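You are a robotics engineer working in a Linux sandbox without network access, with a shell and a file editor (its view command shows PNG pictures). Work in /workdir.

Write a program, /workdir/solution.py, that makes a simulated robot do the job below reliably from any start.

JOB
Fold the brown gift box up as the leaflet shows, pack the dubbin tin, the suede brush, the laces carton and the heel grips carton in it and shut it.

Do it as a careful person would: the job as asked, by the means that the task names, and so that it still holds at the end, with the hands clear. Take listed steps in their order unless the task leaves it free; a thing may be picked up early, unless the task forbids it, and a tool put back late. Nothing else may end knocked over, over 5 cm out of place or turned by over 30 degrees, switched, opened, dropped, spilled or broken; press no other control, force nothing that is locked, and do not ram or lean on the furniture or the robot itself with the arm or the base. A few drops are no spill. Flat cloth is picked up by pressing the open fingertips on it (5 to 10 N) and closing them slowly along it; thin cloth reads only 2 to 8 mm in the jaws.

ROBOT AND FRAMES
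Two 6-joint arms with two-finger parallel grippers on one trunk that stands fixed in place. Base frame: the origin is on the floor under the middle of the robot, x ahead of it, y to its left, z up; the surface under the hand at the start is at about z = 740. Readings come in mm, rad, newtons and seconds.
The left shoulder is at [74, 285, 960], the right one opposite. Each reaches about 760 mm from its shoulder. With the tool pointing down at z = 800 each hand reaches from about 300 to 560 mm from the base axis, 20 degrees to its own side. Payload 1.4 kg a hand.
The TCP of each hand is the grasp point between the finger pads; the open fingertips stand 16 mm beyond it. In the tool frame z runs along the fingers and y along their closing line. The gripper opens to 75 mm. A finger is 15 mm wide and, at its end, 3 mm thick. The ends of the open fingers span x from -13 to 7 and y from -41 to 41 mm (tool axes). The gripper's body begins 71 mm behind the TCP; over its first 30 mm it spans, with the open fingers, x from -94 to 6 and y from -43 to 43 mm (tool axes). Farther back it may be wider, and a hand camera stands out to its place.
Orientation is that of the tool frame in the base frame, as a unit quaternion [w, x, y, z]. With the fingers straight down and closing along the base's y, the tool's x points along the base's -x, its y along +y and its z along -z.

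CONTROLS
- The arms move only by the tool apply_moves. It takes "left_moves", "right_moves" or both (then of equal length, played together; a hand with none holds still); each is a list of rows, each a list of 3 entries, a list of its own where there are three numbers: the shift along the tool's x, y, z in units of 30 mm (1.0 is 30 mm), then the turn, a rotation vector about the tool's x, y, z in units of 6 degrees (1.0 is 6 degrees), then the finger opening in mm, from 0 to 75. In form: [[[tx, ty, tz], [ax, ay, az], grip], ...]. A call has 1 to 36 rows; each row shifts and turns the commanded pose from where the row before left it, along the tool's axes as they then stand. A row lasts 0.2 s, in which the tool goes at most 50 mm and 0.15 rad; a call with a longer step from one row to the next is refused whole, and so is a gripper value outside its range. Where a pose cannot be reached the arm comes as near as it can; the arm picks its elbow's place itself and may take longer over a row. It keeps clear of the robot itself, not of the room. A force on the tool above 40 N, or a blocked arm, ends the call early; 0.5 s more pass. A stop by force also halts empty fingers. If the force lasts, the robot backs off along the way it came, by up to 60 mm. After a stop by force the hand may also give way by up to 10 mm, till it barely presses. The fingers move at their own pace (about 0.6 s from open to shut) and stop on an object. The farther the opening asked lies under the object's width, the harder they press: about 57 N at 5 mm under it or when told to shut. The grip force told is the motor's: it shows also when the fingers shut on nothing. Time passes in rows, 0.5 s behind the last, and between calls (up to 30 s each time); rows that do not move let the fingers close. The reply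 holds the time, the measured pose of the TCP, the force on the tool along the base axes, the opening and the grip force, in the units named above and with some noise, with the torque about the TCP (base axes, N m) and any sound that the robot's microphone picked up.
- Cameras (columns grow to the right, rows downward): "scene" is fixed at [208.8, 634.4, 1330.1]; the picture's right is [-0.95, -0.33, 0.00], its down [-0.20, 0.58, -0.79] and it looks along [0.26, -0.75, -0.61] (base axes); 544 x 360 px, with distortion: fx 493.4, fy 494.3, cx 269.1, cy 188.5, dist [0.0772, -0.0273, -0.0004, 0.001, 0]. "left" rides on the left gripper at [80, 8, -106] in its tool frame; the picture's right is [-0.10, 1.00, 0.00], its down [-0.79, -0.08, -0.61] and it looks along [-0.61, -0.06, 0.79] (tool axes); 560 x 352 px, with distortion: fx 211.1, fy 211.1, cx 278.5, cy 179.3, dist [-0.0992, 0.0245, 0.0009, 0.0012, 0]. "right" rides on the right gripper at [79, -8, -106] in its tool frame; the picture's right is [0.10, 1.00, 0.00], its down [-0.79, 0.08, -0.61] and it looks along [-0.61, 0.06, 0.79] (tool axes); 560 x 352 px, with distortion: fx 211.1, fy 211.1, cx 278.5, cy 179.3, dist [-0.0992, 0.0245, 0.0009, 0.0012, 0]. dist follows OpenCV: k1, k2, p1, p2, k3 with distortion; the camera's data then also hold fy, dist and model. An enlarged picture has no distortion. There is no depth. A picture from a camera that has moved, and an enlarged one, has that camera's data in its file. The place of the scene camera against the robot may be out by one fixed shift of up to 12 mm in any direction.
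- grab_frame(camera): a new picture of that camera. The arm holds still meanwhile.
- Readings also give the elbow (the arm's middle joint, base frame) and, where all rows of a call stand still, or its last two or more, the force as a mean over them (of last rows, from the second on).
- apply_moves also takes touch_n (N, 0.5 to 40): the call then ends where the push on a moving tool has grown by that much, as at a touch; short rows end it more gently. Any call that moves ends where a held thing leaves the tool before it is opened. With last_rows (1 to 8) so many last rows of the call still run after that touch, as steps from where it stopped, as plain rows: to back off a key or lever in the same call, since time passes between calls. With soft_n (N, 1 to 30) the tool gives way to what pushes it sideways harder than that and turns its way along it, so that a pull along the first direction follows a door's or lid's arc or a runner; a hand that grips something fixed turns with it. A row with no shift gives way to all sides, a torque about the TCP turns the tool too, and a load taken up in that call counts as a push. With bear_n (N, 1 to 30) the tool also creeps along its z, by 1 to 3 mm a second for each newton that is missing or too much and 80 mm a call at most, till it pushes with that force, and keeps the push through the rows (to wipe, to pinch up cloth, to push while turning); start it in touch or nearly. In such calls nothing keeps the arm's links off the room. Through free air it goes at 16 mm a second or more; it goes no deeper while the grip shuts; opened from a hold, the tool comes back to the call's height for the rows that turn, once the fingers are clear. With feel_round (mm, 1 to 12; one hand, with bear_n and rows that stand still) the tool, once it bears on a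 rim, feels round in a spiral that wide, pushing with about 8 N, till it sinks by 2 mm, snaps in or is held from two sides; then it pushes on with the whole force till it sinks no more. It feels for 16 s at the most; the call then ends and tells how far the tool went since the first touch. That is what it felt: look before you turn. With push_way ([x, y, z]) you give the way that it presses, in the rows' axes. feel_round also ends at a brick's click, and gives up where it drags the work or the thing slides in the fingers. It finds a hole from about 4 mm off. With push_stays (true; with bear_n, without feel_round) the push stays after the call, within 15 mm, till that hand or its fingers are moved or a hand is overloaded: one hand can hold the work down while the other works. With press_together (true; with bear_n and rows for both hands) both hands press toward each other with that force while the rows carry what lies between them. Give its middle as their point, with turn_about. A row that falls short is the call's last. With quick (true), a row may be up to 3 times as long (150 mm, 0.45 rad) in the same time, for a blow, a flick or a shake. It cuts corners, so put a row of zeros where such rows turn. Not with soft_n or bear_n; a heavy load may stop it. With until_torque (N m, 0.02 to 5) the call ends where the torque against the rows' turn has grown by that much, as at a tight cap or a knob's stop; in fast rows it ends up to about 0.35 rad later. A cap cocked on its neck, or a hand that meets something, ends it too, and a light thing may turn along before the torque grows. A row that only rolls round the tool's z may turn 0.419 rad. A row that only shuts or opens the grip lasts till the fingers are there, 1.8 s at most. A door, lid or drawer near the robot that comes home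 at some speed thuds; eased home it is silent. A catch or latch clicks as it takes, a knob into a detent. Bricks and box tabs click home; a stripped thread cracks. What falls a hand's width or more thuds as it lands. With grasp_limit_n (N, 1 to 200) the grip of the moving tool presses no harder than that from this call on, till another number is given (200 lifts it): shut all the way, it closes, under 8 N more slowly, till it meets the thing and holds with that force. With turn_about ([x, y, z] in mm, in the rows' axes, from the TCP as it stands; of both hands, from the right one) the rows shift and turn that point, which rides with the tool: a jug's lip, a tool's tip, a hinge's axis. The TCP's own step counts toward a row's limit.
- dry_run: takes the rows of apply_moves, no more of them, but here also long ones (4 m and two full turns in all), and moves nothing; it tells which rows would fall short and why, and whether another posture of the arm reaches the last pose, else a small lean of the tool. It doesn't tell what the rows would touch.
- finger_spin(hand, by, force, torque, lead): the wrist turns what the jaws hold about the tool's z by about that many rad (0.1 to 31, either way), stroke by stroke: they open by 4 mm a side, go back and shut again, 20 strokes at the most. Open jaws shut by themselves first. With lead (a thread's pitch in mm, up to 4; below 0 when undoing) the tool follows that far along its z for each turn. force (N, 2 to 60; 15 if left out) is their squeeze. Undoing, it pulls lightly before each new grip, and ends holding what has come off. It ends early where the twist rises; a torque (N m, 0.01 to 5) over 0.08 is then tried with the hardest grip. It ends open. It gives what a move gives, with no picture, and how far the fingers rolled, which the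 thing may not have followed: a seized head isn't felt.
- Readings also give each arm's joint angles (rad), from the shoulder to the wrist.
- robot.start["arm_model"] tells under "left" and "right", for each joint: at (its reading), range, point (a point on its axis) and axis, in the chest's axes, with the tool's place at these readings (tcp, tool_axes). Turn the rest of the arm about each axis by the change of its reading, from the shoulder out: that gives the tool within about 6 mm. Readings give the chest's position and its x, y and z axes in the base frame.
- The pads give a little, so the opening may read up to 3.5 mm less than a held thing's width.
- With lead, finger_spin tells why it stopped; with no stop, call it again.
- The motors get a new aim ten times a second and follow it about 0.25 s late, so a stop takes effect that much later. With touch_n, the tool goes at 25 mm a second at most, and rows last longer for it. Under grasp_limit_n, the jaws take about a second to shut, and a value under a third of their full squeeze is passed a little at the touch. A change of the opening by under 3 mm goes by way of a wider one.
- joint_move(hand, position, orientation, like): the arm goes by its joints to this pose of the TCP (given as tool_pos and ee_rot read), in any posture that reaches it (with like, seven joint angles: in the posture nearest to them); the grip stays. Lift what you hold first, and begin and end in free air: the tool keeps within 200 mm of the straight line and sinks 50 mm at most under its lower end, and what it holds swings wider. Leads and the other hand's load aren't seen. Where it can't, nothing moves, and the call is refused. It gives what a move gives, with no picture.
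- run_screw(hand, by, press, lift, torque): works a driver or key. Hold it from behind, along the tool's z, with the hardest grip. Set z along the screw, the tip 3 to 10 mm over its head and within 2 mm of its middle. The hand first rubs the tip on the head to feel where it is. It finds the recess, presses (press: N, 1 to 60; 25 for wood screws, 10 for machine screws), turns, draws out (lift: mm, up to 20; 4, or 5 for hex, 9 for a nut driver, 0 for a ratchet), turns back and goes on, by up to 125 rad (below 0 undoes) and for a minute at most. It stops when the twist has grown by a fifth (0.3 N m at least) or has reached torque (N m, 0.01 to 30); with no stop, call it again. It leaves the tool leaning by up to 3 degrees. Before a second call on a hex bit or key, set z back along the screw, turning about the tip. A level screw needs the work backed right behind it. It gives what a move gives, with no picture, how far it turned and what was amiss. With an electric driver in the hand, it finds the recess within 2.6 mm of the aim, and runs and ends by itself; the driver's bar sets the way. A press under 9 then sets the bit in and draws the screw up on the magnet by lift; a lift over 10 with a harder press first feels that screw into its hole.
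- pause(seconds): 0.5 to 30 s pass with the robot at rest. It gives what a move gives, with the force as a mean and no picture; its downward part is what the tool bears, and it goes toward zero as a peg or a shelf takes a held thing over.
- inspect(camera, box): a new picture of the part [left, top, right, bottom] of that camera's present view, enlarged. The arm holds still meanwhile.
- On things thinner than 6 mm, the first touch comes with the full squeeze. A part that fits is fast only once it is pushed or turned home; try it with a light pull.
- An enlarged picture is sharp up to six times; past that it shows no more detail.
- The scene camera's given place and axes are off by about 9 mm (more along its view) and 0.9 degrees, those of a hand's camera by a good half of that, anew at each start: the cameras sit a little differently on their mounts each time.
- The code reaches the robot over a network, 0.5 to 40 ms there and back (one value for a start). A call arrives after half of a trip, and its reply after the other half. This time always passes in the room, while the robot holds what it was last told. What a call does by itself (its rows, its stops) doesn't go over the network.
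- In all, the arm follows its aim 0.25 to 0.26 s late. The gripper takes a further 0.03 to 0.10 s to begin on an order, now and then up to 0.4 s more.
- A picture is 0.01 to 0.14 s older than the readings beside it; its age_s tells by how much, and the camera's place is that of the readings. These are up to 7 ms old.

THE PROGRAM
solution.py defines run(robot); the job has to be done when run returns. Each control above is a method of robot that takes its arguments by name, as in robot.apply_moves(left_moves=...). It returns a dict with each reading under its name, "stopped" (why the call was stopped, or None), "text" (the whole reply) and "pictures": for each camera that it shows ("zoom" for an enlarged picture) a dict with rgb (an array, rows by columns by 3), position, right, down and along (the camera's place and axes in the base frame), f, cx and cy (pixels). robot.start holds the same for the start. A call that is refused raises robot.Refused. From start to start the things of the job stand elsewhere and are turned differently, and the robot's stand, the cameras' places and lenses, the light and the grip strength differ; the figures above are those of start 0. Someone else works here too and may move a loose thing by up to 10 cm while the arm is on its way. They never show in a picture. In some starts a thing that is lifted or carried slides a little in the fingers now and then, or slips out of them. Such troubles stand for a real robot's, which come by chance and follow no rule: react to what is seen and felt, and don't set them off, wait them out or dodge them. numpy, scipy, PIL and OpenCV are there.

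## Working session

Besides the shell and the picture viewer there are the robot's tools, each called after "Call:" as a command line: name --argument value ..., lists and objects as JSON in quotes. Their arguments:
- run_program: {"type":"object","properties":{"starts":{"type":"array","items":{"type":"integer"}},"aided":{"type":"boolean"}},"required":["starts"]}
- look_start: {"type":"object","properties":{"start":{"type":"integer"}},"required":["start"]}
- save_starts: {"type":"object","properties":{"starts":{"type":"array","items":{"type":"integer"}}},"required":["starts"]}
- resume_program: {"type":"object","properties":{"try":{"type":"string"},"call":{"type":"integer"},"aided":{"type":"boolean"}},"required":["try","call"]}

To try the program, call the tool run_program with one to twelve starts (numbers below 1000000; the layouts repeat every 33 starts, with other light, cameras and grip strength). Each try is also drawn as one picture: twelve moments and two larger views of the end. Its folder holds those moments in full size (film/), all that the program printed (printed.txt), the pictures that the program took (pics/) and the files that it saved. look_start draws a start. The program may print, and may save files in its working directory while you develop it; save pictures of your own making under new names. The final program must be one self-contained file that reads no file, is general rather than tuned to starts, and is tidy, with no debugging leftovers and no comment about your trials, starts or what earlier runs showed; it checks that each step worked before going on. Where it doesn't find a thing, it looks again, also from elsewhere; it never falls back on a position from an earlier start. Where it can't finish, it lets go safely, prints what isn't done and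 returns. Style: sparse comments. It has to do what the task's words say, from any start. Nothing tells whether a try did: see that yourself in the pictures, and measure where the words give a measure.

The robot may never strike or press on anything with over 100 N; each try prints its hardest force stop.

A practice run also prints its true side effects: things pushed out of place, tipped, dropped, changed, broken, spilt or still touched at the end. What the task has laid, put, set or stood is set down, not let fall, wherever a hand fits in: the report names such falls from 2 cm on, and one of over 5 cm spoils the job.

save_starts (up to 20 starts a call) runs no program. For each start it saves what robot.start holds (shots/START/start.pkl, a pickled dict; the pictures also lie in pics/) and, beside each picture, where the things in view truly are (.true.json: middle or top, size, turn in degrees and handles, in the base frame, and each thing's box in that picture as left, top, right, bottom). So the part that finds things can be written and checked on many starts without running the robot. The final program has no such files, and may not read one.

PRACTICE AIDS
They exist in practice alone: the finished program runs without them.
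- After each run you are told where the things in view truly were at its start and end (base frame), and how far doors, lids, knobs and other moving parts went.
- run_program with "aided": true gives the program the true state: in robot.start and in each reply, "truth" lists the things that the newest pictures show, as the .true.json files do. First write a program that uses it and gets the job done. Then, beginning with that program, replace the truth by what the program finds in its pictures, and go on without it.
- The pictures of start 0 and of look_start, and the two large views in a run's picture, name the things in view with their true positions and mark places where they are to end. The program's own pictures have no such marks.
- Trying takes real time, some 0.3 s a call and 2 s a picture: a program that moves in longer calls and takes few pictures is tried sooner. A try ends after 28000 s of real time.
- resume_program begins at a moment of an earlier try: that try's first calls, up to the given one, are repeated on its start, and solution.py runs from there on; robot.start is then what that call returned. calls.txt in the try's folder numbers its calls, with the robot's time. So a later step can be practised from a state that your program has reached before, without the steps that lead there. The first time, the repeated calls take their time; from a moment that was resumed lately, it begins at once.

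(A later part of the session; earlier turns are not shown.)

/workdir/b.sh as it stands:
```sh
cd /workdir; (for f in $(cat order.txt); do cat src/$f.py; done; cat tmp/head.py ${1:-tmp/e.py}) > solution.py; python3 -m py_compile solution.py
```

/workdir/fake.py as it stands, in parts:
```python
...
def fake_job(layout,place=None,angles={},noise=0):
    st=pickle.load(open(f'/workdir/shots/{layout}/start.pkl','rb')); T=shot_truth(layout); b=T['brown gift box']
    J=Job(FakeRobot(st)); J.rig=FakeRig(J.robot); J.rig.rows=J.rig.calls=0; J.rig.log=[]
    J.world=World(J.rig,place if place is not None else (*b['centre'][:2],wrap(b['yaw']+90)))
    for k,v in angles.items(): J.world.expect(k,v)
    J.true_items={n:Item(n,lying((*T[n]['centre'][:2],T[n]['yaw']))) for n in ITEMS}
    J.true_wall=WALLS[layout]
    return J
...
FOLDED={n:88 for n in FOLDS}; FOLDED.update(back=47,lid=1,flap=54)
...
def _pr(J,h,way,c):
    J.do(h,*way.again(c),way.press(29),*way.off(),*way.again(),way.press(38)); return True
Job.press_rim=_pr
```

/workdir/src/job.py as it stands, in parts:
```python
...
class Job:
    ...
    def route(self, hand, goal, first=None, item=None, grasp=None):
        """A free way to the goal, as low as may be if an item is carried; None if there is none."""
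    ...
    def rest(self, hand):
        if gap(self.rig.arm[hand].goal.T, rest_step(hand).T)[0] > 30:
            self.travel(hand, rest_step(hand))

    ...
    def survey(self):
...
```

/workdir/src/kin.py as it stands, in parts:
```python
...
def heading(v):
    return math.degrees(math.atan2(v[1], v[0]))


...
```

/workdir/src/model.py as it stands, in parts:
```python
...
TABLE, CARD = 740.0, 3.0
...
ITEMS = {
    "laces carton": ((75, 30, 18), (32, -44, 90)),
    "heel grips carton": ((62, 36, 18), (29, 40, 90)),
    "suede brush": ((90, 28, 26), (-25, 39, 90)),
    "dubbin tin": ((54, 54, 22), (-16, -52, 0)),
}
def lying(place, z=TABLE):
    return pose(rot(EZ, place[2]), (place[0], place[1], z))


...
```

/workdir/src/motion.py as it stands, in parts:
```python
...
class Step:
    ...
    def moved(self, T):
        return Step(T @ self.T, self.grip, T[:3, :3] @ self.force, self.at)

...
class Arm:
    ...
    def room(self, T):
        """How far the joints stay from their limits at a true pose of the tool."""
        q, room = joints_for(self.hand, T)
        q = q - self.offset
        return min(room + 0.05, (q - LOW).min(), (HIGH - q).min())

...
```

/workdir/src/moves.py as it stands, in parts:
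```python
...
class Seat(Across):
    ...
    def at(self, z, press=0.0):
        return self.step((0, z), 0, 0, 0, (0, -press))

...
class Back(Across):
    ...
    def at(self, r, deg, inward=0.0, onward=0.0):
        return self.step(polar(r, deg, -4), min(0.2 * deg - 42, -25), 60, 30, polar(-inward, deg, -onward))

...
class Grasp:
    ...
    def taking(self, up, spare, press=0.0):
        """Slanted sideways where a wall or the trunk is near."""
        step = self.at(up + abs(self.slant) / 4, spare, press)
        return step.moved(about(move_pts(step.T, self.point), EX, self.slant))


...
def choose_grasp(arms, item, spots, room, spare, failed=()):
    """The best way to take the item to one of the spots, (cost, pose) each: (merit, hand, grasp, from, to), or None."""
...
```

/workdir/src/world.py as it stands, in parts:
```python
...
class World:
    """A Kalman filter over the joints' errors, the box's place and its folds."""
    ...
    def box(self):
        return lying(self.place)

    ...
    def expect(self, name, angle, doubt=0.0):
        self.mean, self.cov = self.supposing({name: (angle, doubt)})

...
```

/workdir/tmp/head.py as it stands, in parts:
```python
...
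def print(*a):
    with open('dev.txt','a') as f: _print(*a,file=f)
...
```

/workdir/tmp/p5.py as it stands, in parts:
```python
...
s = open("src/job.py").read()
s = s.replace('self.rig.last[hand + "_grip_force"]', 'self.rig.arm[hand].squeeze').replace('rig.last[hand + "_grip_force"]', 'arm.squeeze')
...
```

```bash
cd /workdir
sed -i 's/\*way.again(c),way.press(29)/*(way.again() if c else way.over()),way.press(29)/; s/way.press(38)); return True/way.press(38)); return 30/' fake.py; sh b.sh
./py - <<'E'
calls=[l.split() for l in open('runs/087_start229/calls.txt') if l[0].isdigit()]
D=[(int(c[0]),c[3][0],round(float(c[1])-float(calls[i-1][1]),1),c[1]) for i,c in enumerate(calls)]
print([(d[0],d[2],d[3]) for d in D if d[1]=='p'][12:])
k=[i for i,d in enumerate(D) if d[1]=='p' and 20<d[2]<21][-4]
print(' '.join(f"{d[0]}:{d[1] if d[1]!='a' else ''}{d[2]}" for d in D[k-45:k+12]))
E
cat > tmp/g1.py <<'E'
from fake import *
J=fake_job(23); J.survey(); W=J.world; print(J.low,J.high,J.work,J.edge)
J.placed=True; J.items['dubbin tin'].T=lying((405,240,0))
for back,lid in((47,1),(50,3),(53,6)):
    J.world=W=World(J.rig,(425,10,-102))
    for k,v in {**FOLDED,'back':back,'lid':lid,'flap':59}.items(): W.expect(k,v)
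    J.rest('left'); J.rest('right'); item=J.items['laces carton']; J.used=[]
    for _ in range(3):
        t=time.time(); best=choose_grasp(J.rig.arm,item,[(0,W.box@lying(ITEMS['laces carton'][1],CARD))],J.room(without=item),6,J.used)
        m,hand,grasp,A,B=best; r=J.route(hand,grasp.at(66,-75).moved(B),grasp.taking(66,-75).moved(A),item,grasp)
        print(back,lid,round(m,1),hand,grasp.lean,grasp.slant,round(heading(A[:3,0])),round(heading(B[:3,0])),r and (len(r),round(max(s.T[2,3] for s in r)-TABLE)),round(time.time()-t,1)); J.used.append((item.name,hand,grasp.lean))
E
timeout 200 ./py tmp/g1.py 2>&1 | tail -12; sed -n '/^class Grasp/,$p' src/moves.py; grep -n "^ITEMS" -A8 src/*.py | cut -c1-190
```

```text
[(248, 10.5, '527.2'), (275, 6.5, '580.2'), (290, 5.5, '609.1'), (301, 12.5, '640.9'), (309, 20.5, '680.8'), (366, 4.5, '787.0'), (409, 4.5, '857.1'), (422, 28.5, '903.2'), (437, 4.5, '932.6'), (450, 4.5, '955.4'), (463, 28.6, '1001.9'), (505, 4.5, '1079.1'), (518, 4.5, '1101.3'), (531, 4.5, '1130.6'), (540, 15.5, '1167.7'), (682, 20.5, '1402.3'), (721, 20.5, '1480.7'), (767, 20.5, '1566.0')]
264:1.9 265:2.7 266:g0.0 267:1.5 268:g0.0 269:1.2 270:0.7 271:1.7 272:6.3 273:2.1 274:2.5 275:p6.5 276:1.7 277:2.7 278:g0.0 279:1.8 280:g0.0 281:3.0 282:2.7 283:1.1 284:g0.0 285:1.2 286:0.7 287:0.7 288:0.7 289:7.1 290:p5.5 291:3.4 292:g0.0 293:1.8 294:0.9 295:0.7 296:0.7 297:5.3 298:2.3 299:2.1 300:2.1 301:p12.5 302:4.0 303:2.0 304:0.7 305:5.1 306:2.6 307:2.3 308:2.7 309:p20.5 310:4.2 311:1.5 312:1.3 313:3.1 314:4.3 315:2.7 316:g0.0 317:3.1 318:3.0 319:g0.0 320:1.4
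edge [] 235.0
[ 310. -438.] [689.8 318. ] [429.8  10.  -98. ] 235.0
47 1 4.2 right -12 0 49 -12 (33, 210) 0.1
47 1 0.2 right -12 0 49 -12 (33, 210) 0.1
47 1 -3.8 right -12 0 49 -12 (33, 210) 0.1
50 3 4.2 right -12 0 49 -12 (33, 210) 0.1
50 3 0.2 right -12 0 49 -12 (33, 210) 0.1
50 3 -3.8 right -12 0 49 -12 (33, 210) 0.1
53 6 4.2 right -12 0 49 -12 (33, 210) 0.1
53 6 0.2 right -12 0 49 -12 (33, 210) 0.1
53 6 -3.8 right -12 0 49 -12 (33, 210) 0.1
class Grasp:
    """Taking an item across its width, the fingertips just off the table; steps are in the item's frame."""

    def __init__(self, item, lean, slant):
        self.width, self.lean, self.slant, self.point = item.size[1], lean, slant, vec(-2, 0, 8)
        self.T = tool_at(DOWN @ rot(EY, -lean), (0, 0, 12 + abs(lean) / 15), self.point)

    def at(self, up, spare, press=0.0):
        return Step(pose(p=up * EZ) @ self.T, np.clip(self.width + spare, 0, 75), (0, 0, -press), self.point)

    def taking(self, up, spare, press=0.0):
        """Slanted sideways where a wall or the trunk is near."""
        step = self.at(up + abs(self.slant) / 4, spare, press)
        return step.moved(about(move_pts(step.T, self.point), EX, self.slant))


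class Drag:
    """Drawing an item along the table with the shut fingertips on its top; steps are in the base frame."""

    def __init__(self, item, shift, azimuth, tilt, roll):
        self.item, self.shift, self.touching = item, shift, ["base"]
        self.R = rot(EZ, azimuth) @ rot(EY, -tilt) @ rot(EZ, roll) @ DOWN
        self.key, self.cost = (item.name, azimuth, roll), tilt / 15 + 9 * (self.R[2, 0] > 0.7)  # the fingers slant out toward -x

    def at(self, t, up, press=0.0, grip=0.0):
        at = vec(1, 0, TIP) - (5, 2.5, 0) * np.sign(self.R[2].round(3))
        point = self.item.T[:3, 3] + t * self.shift + (self.item.size[2] + up) * EZ
        return Step(tool_at(self.R, point, at), grip, press * (0.4 * unit(self.shift) * (t > 0) - EZ), at)

    def sample(self):
        return [self.at(0, 55, grip=60), self.at(0, 0, 8), self.at(1, 0, 8), self.at(1, 55)]


def has_plain_grasp(arms, item, T, room):
    """Whether a hand can take the item at that pose squarely, with room to spare."""
    return any(Trial(arms[hand], [Grasp(item, lean, 0).at(z, 22).moved(A) for z in (0, 66)], room, ["base"], 0).merit > 6
               for lean in (0, 15, -12, 30, -25) for hand in HANDS for A in item.alike(T))


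def choose_grasp(arms, item, spots, room, spare, failed=()):
    """The best way to take the item to one of the spots, (cost, pose) each: (merit, hand, grasp, from, to), or None."""
    best = None
    for slants in ((0,), (-9, 9), (-17, 17)):
        for hand, lean, slant in product(HANDS, (0, -12, 15, -25, 30, -38, 45), slants):
            grasp = Grasp(item, lean, slant)

            def merit(step, T, opening):
                return Trial(arms[hand], [step(z, opening).moved(T) for z in (0, 35, 66)], room, ["base"], 0).merit

            starts = [(m, T) for T in item.alike(item.T) if (m := merit(grasp.taking, T, 20)) > 0]
            ends = [(m, cost, T) for cost, spot in spots if starts for T in item.alike(spot) if (m := merit(grasp.at, T, spare)) > 0]
            for (m, A), (n, cost, B) in product(starts, ends):
                roll = abs(joints_for(hand, A @ grasp.T)[0] - joints_for(hand, B @ grasp.T)[0])[5]
                value = (m + n) / 2 - cost - 0.12 * abs(lean) - roll - 4 * failed.count((item.name, hand, lean))
                if best is None or value > best[0]:
                    best = value, hand, grasp, A, B
        if best:
            return best
    return None


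def box_path(start, end, step=10.0):
    """Places of the box on its way, turning about the blank's middle, at most step degrees or 3 steps in mm apart."""
    turn = (end[2] - start[2] + 200) % 360 - 200
    a, b = (vec(*p[:2]) + polar(55, p[2]) for p in (start, end))
    n = math.ceil(max(abs(turn), np.linalg.norm(b - a) / 3, 1) / step)
    return [vec(*(a + t * (b - a) - polar(55, start[2] + t * turn)), wrap(start[2] + t * turn)) for t in np.linspace(0, 1, n + 1)]


def across(kind, alongs, *args):
    return [kind(*args, flip, lean, along) for flip in (1, -1) for lean in (0, 10, 20, 30, -10) for along in alongs]


def lever_moves(name):
    kind, s = name if isinstance(name, tuple) else (name, 0)
    length, alongs = {"side": (41.1, (0, -35, 35)), "rim": (45.9, (0, -18, 18)), "wing": (33.8, (11 * s, -5 * s, 27 * s)),
                      "flap": (34, (0, -45, 45))}[kind]
    return [way for tilt in ((28, 25) if kind == "rim" else (26, 21)) for way in across(Lever, alongs, name, length, tilt)]


def fold_moves(name, angles):
    """The ways to make a fold, and the ways for the other hand to hold the card meanwhile."""
    rest = angles[name]
    kind, s = name if isinstance(name, tuple) else (name, 0)
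    if kind == "back":
        return across(Back, (0, -40, 40), angles), holds(product((-12, 3), (-40, 0, 40)), (3, 0, -20), (22, 32))
    if kind == "front":
        return across(Front, (0, -18, 18), angles), holds(product((15, 45), (-50, 0, 50)), (-4, 0, -24))
    ways = [Ear(name, rest * (rest > 10), *way) for way in product((1, -1), (-15, 0, 15, 30), (0, 25, 45), (140, 130, 120) if rest < 60 else (140,))]
    far = (-130, -90) if kind == "back ear" else (110, 200)
    return ways, holds([*product((-35, 35), (-50 * s, 0)), *product(far, (-60, 0, 60))], (0, 0, -12))


def choose_one(arms, box, ways, room):
    """The best of the ways for one hand with the box at that pose: (merit, hand, way), or None."""
    tried = [(Trial(arms[hand], [s.moved(box) for s in way.sample()], room, way.touching).merit, hand, way)
             for hand in arms for way in ways]
    return max(((m - way.cost, hand, way) for m, hand, way in tried if m > 0), key=lambda t: t[0], default=None)


def choose(arms, box, ways, held, room, later=None):
    """The best pair of a way and a hold with the box at that pose: (merit, hand, way, hold), or None."""
    best = None
    for hand in HANDS:
        tried = [(Trial(arms[hand], [s.moved(box) for s in way.sample()], room, way.touching), way) for way in ways]
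        tried = sorted((t for t in tried if t[0].merit > 0), key=lambda t: t[1].cost - t[0].merit)[:6]
        holders = [(Trial(arms[OTHER[hand]], [s.moved(box)], later or room, []), s) for s in held if tried]
        for trial, way in tried:
            for other, hold in holders:
                if other.merit > 0 and (best is None or min(trial.merit, other.merit) - way.cost > best[0]):
                    room_between = trial.beside(other)
                    value = min(trial.merit, other.merit, room_between / 2) - way.cost
                    if room_between > 0 and (best is None or value > best[0]):
                        best = value, hand, way, hold
    return best
src/model.py:38:ITEMS = {
src/model.py-39-    "laces carton": ((75, 30, 18), (32, -44, 90)),
src/model.py-40-    "heel grips carton": ((62, 36, 18), (29, 40, 90)),
src/model.py-41-    "suede brush": ((90, 28, 26), (-25, 39, 90)),
src/model.py-42-    "dubbin tin": ((54, 54, 22), (-16, -52, 0)),
src/model.py-43-}
src/model.py-44-
src/model.py-45-
src/model.py-46-def lying(place, z=TABLE):
```

```bash
cd /workdir; cat src/world.py | cut -c1-170; grep -n "def print_match" -A24 src/*.py | cut -d- -f3- | cut -c1-170
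```

```text
# ---------------------------------------------------------------- what is known of the arms and the box

FOLDS = NAMES[1:]
JOINT_DOUBT = vec(1.2, 1.5, 2.0, 3.0, 2.5, 2.5)  # degrees, fixed for a start
PLAY_DOUBT = vec(0.45, 0.5, 0.6, 0.9, 0.7, 0.9)  # degrees, changes as a joint moves


class World:
    """A Kalman filter over the joints' errors, the box's place and its folds."""

    def __init__(self, rig, place):
        self.rig = rig
        self.mean = np.r_[np.zeros(24), place, np.zeros(len(FOLDS))]
        self.cov = np.diag(np.r_[JOINT_DOUBT, PLAY_DOUBT, JOINT_DOUBT, PLAY_DOUBT, np.zeros(3 + len(FOLDS))] ** 2)
        self.outcomes = []  # what may have become of the folds, {name: (angle, doubt)} each; the next picture decides

    @property
    def place(self):
        return self.mean[24:27].copy()

    @property
    def box(self):
        return lying(self.place)

    @property
    def angles(self):
        return dict(zip(FOLDS, self.mean[27:]))

    def loosen(self, shift, turn):
        self.cov[24:27, 24:27] += np.diag(vec(shift, shift, turn) ** 2)

    def moved_to(self, box_in_tool, tool):
        box = tool @ box_in_tool
        self.mean[24:27] = box[0, 3], box[1, 3], heading(box[:3, 0])
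        self.loosen(9, 4)

    def supposing(self, folds):
        mean, cov = self.mean.copy(), self.cov.copy()
        for name, (angle, doubt) in folds.items():
            k = 27 + FOLDS.index(name)
            mean[k], cov[k], cov[:, k] = angle, 0, 0
            cov[k, k] = doubt ** 2
        return mean, cov

    def expect(self, name, angle, doubt=0.0):
        self.mean, self.cov = self.supposing({name: (angle, doubt)})

    def age(self, hand):
        arm, k = self.rig.arm[hand], 6 + 12 * HANDS.index(hand)
        keep = np.ones(len(self.mean))
        keep[k:k + 6] = 0.97 * np.exp(-np.degrees(arm.travel) / 12)
        arm.travel = np.zeros(6)
        self.mean *= keep
        self.cov *= np.outer(keep, keep)
        self.cov[k:k + 6, k:k + 6] += np.diag(PLAY_DOUBT ** 2 * (1 - keep[k:k + 6] ** 2))

    def picture(self, hand, held=None):
        arm = self.rig.arm[hand]
        reply = self.rig.robot.grab_frame(camera=hand)
        view = View(reply["pictures"][hand])
        if arm.mount is None or arm.mount_quality < 0.4 and arm.width > 70:
            mount, quality = camera_mount(view, inv(arm.read) @ view.T, arm.width)
            print("mount", hand, mount[:3, 3], round(quality, 2))  #dev
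            if quality >= arm.mount_quality:
                arm.mount, arm.mount_quality = mount, quality
        view.mask = finger_mask(view, view.T @ inv(arm.mount), arm.width, held)
        other = self.rig.arm[OTHER[hand]]
        mask_balls(view, self.camera(hand), hull(other.hand, other.q + other.offset, other.width), RADII + 3)
        self.reply = reply  #dev
        self.age(hand)
        return view

    def camera(self, hand):
        return self.rig.arm[hand].true() @ self.rig.arm[hand].mount

    def fitted(self, hand, view, mean, cov):
        """The fit of a hand's picture to that belief, and the belief after it."""
        arm, k = self.rig.arm[hand], 12 * HANDS.index(hand)
        free = [j for j in range(27, len(mean)) if cov[j, j] > 0.01]
        pick = np.eye(len(mean))
        A = np.r_[pick[k:k + 6] + pick[k + 6:k + 12], pick[24:27], pick[free]]
        S = A @ cov @ A.T
        L, known = np.linalg.cholesky(S), dict(zip(FOLDS, mean[27:]))

        def scene(z):
            y = A @ mean + L @ z
            camera = arm_frames(hand, arm.q + np.radians(y[:6]))[-1] @ arm.mount
            return [inv(lying(y[6:9])) @ camera], {**known, **{FOLDS[j - 27]: a for j, a in zip(free, y[9:])}}

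        fit = Fit([view], scene, np.full(len(S), 1.3))
        left = np.linalg.inv(np.eye(len(S)) + 0.5 * (fit.H - np.eye(len(S))) / 1.3 ** 2)
        gain = cov @ A.T @ np.linalg.inv(S)
        return fit, mean + gain @ L @ fit.x, cov - gain @ (S - L @ left @ L.T) @ gain.T

    def believe(self, mean, cov):
        self.mean, self.cov = mean, cov
        for i, h in enumerate(HANDS):
            self.rig.arm[h].set_offset(np.radians(mean[12 * i:12 * i + 6] + mean[12 * i + 6:12 * i + 12]))

    def take(self, hand, view):
        """Takes the picture into account if it shows the box about as believed."""
        priors = [self.supposing(folds) for folds in self.outcomes or [{}]]
        tried = [(*self.fitted(hand, view, *prior), prior) for prior in priors]
        fit, mean, cov, prior = max(tried, key=lambda t: (t[0].quality - 0.27) * t[0].count)
        self.fit = fit  #dev
        self.outcomes and print("   outcomes", [(round(t[0].quality, 2), t[0].count) for t in tried])  #dev
        if fit.count < 25 or fit.quality < 0.32:
            self.mean, self.cov = prior
            return False
        self.believe(mean, cov)
        self.outcomes = []
        return True

    def measure(self, hand, view, name):
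        """Reads a fold's angle off a picture that has been taken into account, however far it is from the belief."""
        tried, values = scan_fold(view, inv(self.box) @ self.camera(hand), self.angles, name, -6, 126)
        near = abs(tried - self.angles[name]) < 5
        best = np.argmax(values + 0.7 * near + 0.1 * values * near)
        print("   measure", name, round(self.angles[name]), "->", tried[best], values[best].round(1), values[abs(tried - tried[best]) > 14].max().round(1))  #dev
        if values[best] > 1.5 and not near[best]:
            self.expect(name, tried[best], 4)

    def try_place(self, views, place, doubt):
        """The belief after the pictures, with the box near that place: (merit, quality, mean, cov)."""
        mean, cov, fits = self.mean.copy(), self.cov.copy(), []
        mean[24:27], cov[24:27], cov[:, 24:27] = place, 0, 0
        cov[24:27, 24:27] = np.diag(vec(doubt, doubt, 2.5) ** 2)
        for hand, view in views.items():
            fit, *after = self.fitted(hand, view, mean, cov)
            fits.append(fit)
            if fit.count >= 25 and fit.quality > 0.33:
                mean, cov = after
        quality = max((f.quality for f in fits if f.count >= 60), default=0)
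        return sum((f.quality - 0.3) * f.count for f in fits), quality, mean, cov

    def search(self, views, places, doubt):
        """Looks for the box at these places, and at those that would look much like the best of them."""
        tried = [self.try_place(views, place, doubt) for place in places]
        x, y, turn = max(tried, key=lambda t: t[0])[2][24:27]
        twins = [(43, 0), (-43, 0)] + [(u, 180) for u in (-43, 0, 43, 110)] * bool(max(self.mean[27:]) < 20)
        tried += [self.try_place(views, (*move_pts(lying((x, y, turn)), u * EX)[:2], wrap(turn + more)), 10) for u, more in twins]
        _, quality, mean, cov = max(tried, key=lambda t: t[0])
        print("search", [(round(t[0]), round(t[1], 2)) for t in tried], mean[24:27])  #dev
        if quality > 0.41:
            self.believe(mean, cov)
            self.loosen(8 * bool(self.outcomes), 0)
        return quality > 0.41
src/search.py:83:def print_match(views, z):
    """How alike two (view, camera in the box frame) show the print on the lid if that lies level at z."""
    u, v = np.mgrid[-45:52, -85:86]
    inks = []
    for view, camera in views:
        px = view.pixels(np.stack([u, v, np.full(u.shape, z)], -1), camera).astype(np.float32)
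        tones = cv2.remap(view.tones(), px, None, cv2.INTER_LINEAR, borderValue=(0, 0, 0, 1))
        light = ndimage.gaussian_filter(tones[..., 0], 0.8)
        ink = np.clip(ndimage.grey_closing(light, 7) - light - 0.04, 0, 0.3)
        inks.append((ink - ndimage.gaussian_filter(ink, 4)) * (ndimage.maximum_filter(tones[..., 3], 9) < 0.05))
    return float(cv2.matchTemplate(inks[0], inks[1][7:-7, 7:-7], cv2.TM_CCOEFF_NORMED).max())


# An item's top against the table round it, with the spread: log brightness, log red/green, log green/blue.
TINTS = {
    "laces carton": ((-0.25, 0.38, -0.14), (0.45, 0.17, 0.1)),
    "heel grips carton": ((-0.35, -0.48, -0.11), (0.4, 0.14, 0.08)),
    "suede brush": ((-0.03, 0.05, 0.12), (0.24, 0.05, 0.09)),
    "dubbin tin": ((-0.5, 0.24, 0.03), (0.42, 0.2, 0.22)),
}


def likeness(item, tint):
    mean, spread = TINTS[item.name]
    return 1 / (1 + ((((tint - mean) / spread) ** 2).sum(-1) / 6) ** 2)
```

```bash
cd /workdir; sed -n '/^class Arm/,$p' src/motion.py | cut -c1-170; ./py - <<'E'
calls=[l.split() for l in open('runs/087_start229/calls.txt') if l[0].isdigit()]
D=[(int(c[0]),c[3][0],round(float(c[1])-float(calls[i-1][1]),1),c[1]) for i,c in enumerate(calls)]
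print(' '.join(f"{d[0]}:{d[1] if d[1]!='a' else ''}{d[2]}" for d in D[635:]))
E
```

```text
class Arm:
    def __init__(self, hand, reading):
        self.hand = hand
        self.offset = np.zeros(6)  # true joint angles less the read ones
        self.mount, self.mount_quality = None, 0.0
        self.update(reading)
        self.resync(75)
        self.travel = np.zeros(6)
        self.aim, self.sure = self.read.copy(), True  # the commanded pose, and whether it is known for sure

    def resync(self, grip):
        """Makes the pose that the tool has got to its goal."""
        self.q_goal, self.goal = self.q.copy(), Step(self.true(), grip)
        self.way, self.trim = np.zeros(6), np.zeros(6)

    def update(self, r):
        h = self.hand
        w, x, y, z = r[h + "_ee_rot"]
        self.q = np.array(r[h + "_joint angles"])[[0, 1, 3, 4, 5, 6]]
        self.read = pose(Rotation.from_quat([x, y, z, w]).as_matrix(), r[h + "_tool_pos"])
        self.q += joints_for(h, self.read)[0] - self.q if abs(joints_for(h, self.read)[0] - self.q).max() < 0.02 else 0
        self.width, self.squeeze = r[h + "_gripper_width"], r[h + "_grip_force"]
        self.force = np.array(r[h + "_ft_force"])  #dev

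    def true(self):
        return arm_frames(self.hand, self.q + self.offset)[-1]

    def set_offset(self, offset):
        self.offset = offset
        self.goal = Step(arm_frames(self.hand, self.q_goal + offset)[-1], self.goal.grip, self.goal.force, self.goal.at)

    def room(self, T):
        """How far the joints stay from their limits at a true pose of the tool."""
        q, room = joints_for(self.hand, T)
        q = q - self.offset
        return min(room + 0.05, (q - LOW).min(), (HIGH - q).min())

    def within_limits(self, step):
        """An unloaded step well above the card gives way by some degrees where a joint would meet its limit."""
        q = joints_for(self.hand, step.T)[0] - self.offset
        over = q - np.clip(q, LOW, HIGH)
        if not 0 < abs(over).max() < 0.2 or step.force.any() or step.T[2, 3] < TABLE + 62:
            return step
        return Step(arm_frames(self.hand, np.clip(q, LOW + 0.01, HIGH - 0.01) + self.offset)[-1], step.grip, at=step.at)

    def aim_for(self, step):
        """The pose to command so that friction and the wanted force leave the tool at the step's pose."""
        q = joints_for(self.hand, step.T)[0] - self.offset
        self.way = np.clip(self.way + (q - self.q_goal) / math.radians(0.12), -1, 1)
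        self.travel += abs(q - self.q_goal)
        self.trim *= np.exp(-abs(q - self.q_goal) / math.radians(8))
        self.q_goal, self.goal = q, step
        q = q + STICK * self.way + self.trim + strain(self.hand, q + self.offset, step)[0]
        return arm_frames(self.hand, np.clip(q, LOW + 0.01, HIGH - 0.01))[-1]


class Rig:
    def __init__(self, robot):
        self.robot = robot
        self.arm = {h: Arm(h, robot.start) for h in HANDS}
        self.last = robot.start
        self.clicks, self.lost_at = 0, None

    def note(self, reading):
        self.last = reading
        self.clicks += str(reading.get("heard")).count("click")
        for arm in self.arm.values():
            arm.update(reading)
            if reading["stopped"]:
                arm.aim, arm.sure = arm.read.copy(), False

    def play(self, left=None, right=None, **options):
        paths = {h: [self.arm[h].within_limits(s) for s in p] for h, p in (("left", left), ("right", right)) if p}
        count = max(len(p) for p in paths.values())
        for h, path in paths.items():
            if min(self.arm[h].room(s.T) for s in path) < -0.005:
                raise Trouble(f"the {h} hand cannot reach")
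        pressing = max(np.linalg.norm(s.force) for p in paths.values() for s in p) > 15
        aims = {h: [(self.arm[h].aim_for(s), s.grip) for s in p + p[-1:] * (count - len(p))] for h, p in paths.items()}
        self.follow(aims, options, 2 * pressing)

    def follow(self, aims, options, again=0, stride=48):
        """Sends the hands through their lists of (aim, opening). Goes on where the card springs from the fingers,
        and again times more gently where friction adds up with an intended press to a stop."""
        count = len(next(iter(aims.values())))
        both = {h: aims.get(h, [(arm.aim, arm.goal.grip)] * count) for h, arm in self.arm.items()}
        rows, origin = {h: [] for h in aims}, []
        for k in range(count):
            parts = max(math.ceil(max(d / stride, a / 8.3, 0.01)) for d, a in (gap(self.arm[h].aim, aims[h][k][0]) for h in aims))
            origin += [k] * parts
            for h in aims:
                arm, first, (aim, grip) = self.arm[h], self.arm[h].aim, aims[h][k]
                for i in range(parts):
                    T = blend(first, aim, (i + 1) / parts)
                    D, arm.aim = inv(arm.aim) @ T, T
                    rows[h].append([(D[:3, 3] / 30).round(7).tolist(), (np.degrees(logr(D[:3, :3])) / 6).round(7).tolist(), min(max(grip, 0), 75)])
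        for k in range(0, len(origin), 36):
            self.note(self.robot.apply_moves(**{h + "_moves": r[k:k + 36] for h, r in rows.items()}, **options))
            why = self.last["stopped"]
            why and print("   STOP", self.robot.n, why[:75])  #dev
            slipped = why and "left the tool" in why
            if slipped or why and "force" in why and again > 0:
                self.lost_at = {h: arm.true() for h, arm in self.arm.items()}
                row = re.search(r"row (\d+)", why)
                done = origin[min(k + (int(row.group(1)) if row else 36), len(origin) - 1)]
                return self.follow({h: a[done:] for h, a in both.items()}, options, again - (not slipped), stride if slipped else 16)
            if why:
                raise Trouble(why)
            for h, short in re.findall(r"(left|right) hand out of reach[^:]*: row ([\d, ]*\d)", self.last["text"]):
                print("   SHORT", self.robot.n, h, short, len(origin), re.findall(r"out of reach.*?\((.*)", self.last["text"])[0][:70])  #dev
                self.arm[h].sure = False
                if k + int(short.split(",")[-1]) == len(origin):
                    self.arm[h].aim = self.arm[h].read.copy()
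                    raise Trouble(f"the {h} hand falls short")

    def realign(self, hand):
        """In free air: commands the aim outright where a stop has left doubt about it."""
        arm = self.arm[hand]
        if not arm.sure:
            x, y, z, w = Rotation.from_matrix(arm.aim[:3, :3]).as_quat().tolist()
            with suppress(self.robot.Refused):
                self.note(self.robot.joint_move(hand=hand, position=arm.aim[:3, 3].tolist(), orientation=[w, x, y, z],
                                                like=self.last[hand + "_joint angles"]))
                arm.sure = not self.last["stopped"]

    def line(self, hand, *steps, speed=30.0, turn=6.0):
        """Rows from the arm's present goal through the steps."""
        out, a = [], self.arm[hand].goal
        for b in steps:
            d, ang = gap(a.T, b.T)
            n = math.ceil(max(d / speed, ang / turn, np.linalg.norm(b.force - a.force) / 4, 1))
            out += [a.toward(b, (i + 1) / n) for i in range(n)]
            a = b
        return out

    def go(self, hand, *steps, **pace):
        return self.play(**{hand: self.line(hand, *steps, **pace)})

    def grip(self, hand, width, limit):
        arm = self.arm[hand]
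        arm.goal = Step(arm.goal.T, width, arm.goal.force, arm.goal.at)
        self.follow({hand: [(arm.aim, float(width))]}, {"grasp_limit_n": limit})

    def wait(self, seconds):
        self.note(self.robot.pause(seconds=seconds))
        if self.last["stopped"]:
            raise Trouble(self.last["stopped"])

    def settle(self, hand, within=0.8, tries=3):
        """In free air: takes out what the joints have fallen short of the goal."""
        arm = self.arm[hand]
        for _ in range(tries):
            if np.linalg.norm(move_pts(arm.true(), arm.goal.at) - move_pts(arm.goal.T, arm.goal.at)) < within:
                return
            miss = arm.q_goal - arm.q
            far = abs(miss) > np.radians([0.05, 0.05, 0.05, 0.12, 0.12, 0.3])
            turned = far & (miss * arm.way < 0)
            arm.trim = np.where(turned, -(arm.trim + miss), np.where(far, arm.trim + miss, arm.trim))
            arm.way = np.where(far, np.sign(miss), arm.way)
            self.play(**{hand: [arm.goal]})
636:1.7 637:0.7 638:0.7 639:0.7 640:1.3 641:0.7 642:0.7 643:0.7 644:1.5 645:1.7 646:2.7 647:g0.0 648:1.3 649:0.7 650:0.8 651:1.5 652:0.7 653:0.7 654:1.3 655:1.1 656:1.9 657:4.6 658:g0.0 659:1.9 660:0.7 661:0.7 662:0.7 663:2.7 664:2.4 665:g0.0 666:1.8 667:0.7 668:0.8 669:7.3 670:2.1 671:3.7 672:g0.0 673:1.7 674:0.7 675:0.7 676:0.8 677:1.9 678:1.7 679:2.9 680:1.7 681:2.9 682:p20.5 683:2.3 684:2.3 685:1.9 686:g0.0 687:2.4 688:g0.0 689:1.5 690:g0.0 691:1.1 692:1.2 693:1.0 694:1.2 695:1.5 696:g0.0 697:2.3 698:g0.0 699:1.5 700:g0.0 701:1.8 702:g0.0 703:3.2 704:2.7 705:2.6 706:g0.0 707:1.8 708:4.1 709:2.1 710:3.8 711:g0.0 712:1.6 713:0.8 714:0.8 715:0.7 716:2.0 717:1.7 718:2.9 719:1.7 720:3.4 721:p20.5 722:2.3 723:2.3 724:2.1 725:g0.0 726:2.6 727:g0.0 728:1.5 729:g0.0 730:1.1 731:1.1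 732:1.1 733:1.2 734:1.5 735:g0.0 736:2.5 737:g0.0 738:1.5 739:g0.0 740:1.8 741:g0.0 742:3.3 743:0.7 744:0.9 745:0.9 746:2.5 747:1.9 748:j0.7 749:2.5 750:g0.0 751:1.9 752:0.7 753:0.9 754:4.1 755:2.1 756:3.7 757:g0.0 758:1.7 759:1.0 760:0.7 761:0.8 762:2.0 763:1.7 764:2.9 765:1.7 766:2.9 767:p20.5 768:2.3 769:2.3 770:j0.8 771:1.9 772:g0.0 773:2.3 774:g0.0 775:1.6 776:g0.0 777:1.1 778:1.1 779:1.1 780:1.3 781:1.6 782:g0.0 783:2.3 784:g0.0 785:1.5 786:g0.0 787:1.2 788:1.1 789:1.1 790:1.1 791:3.1
```

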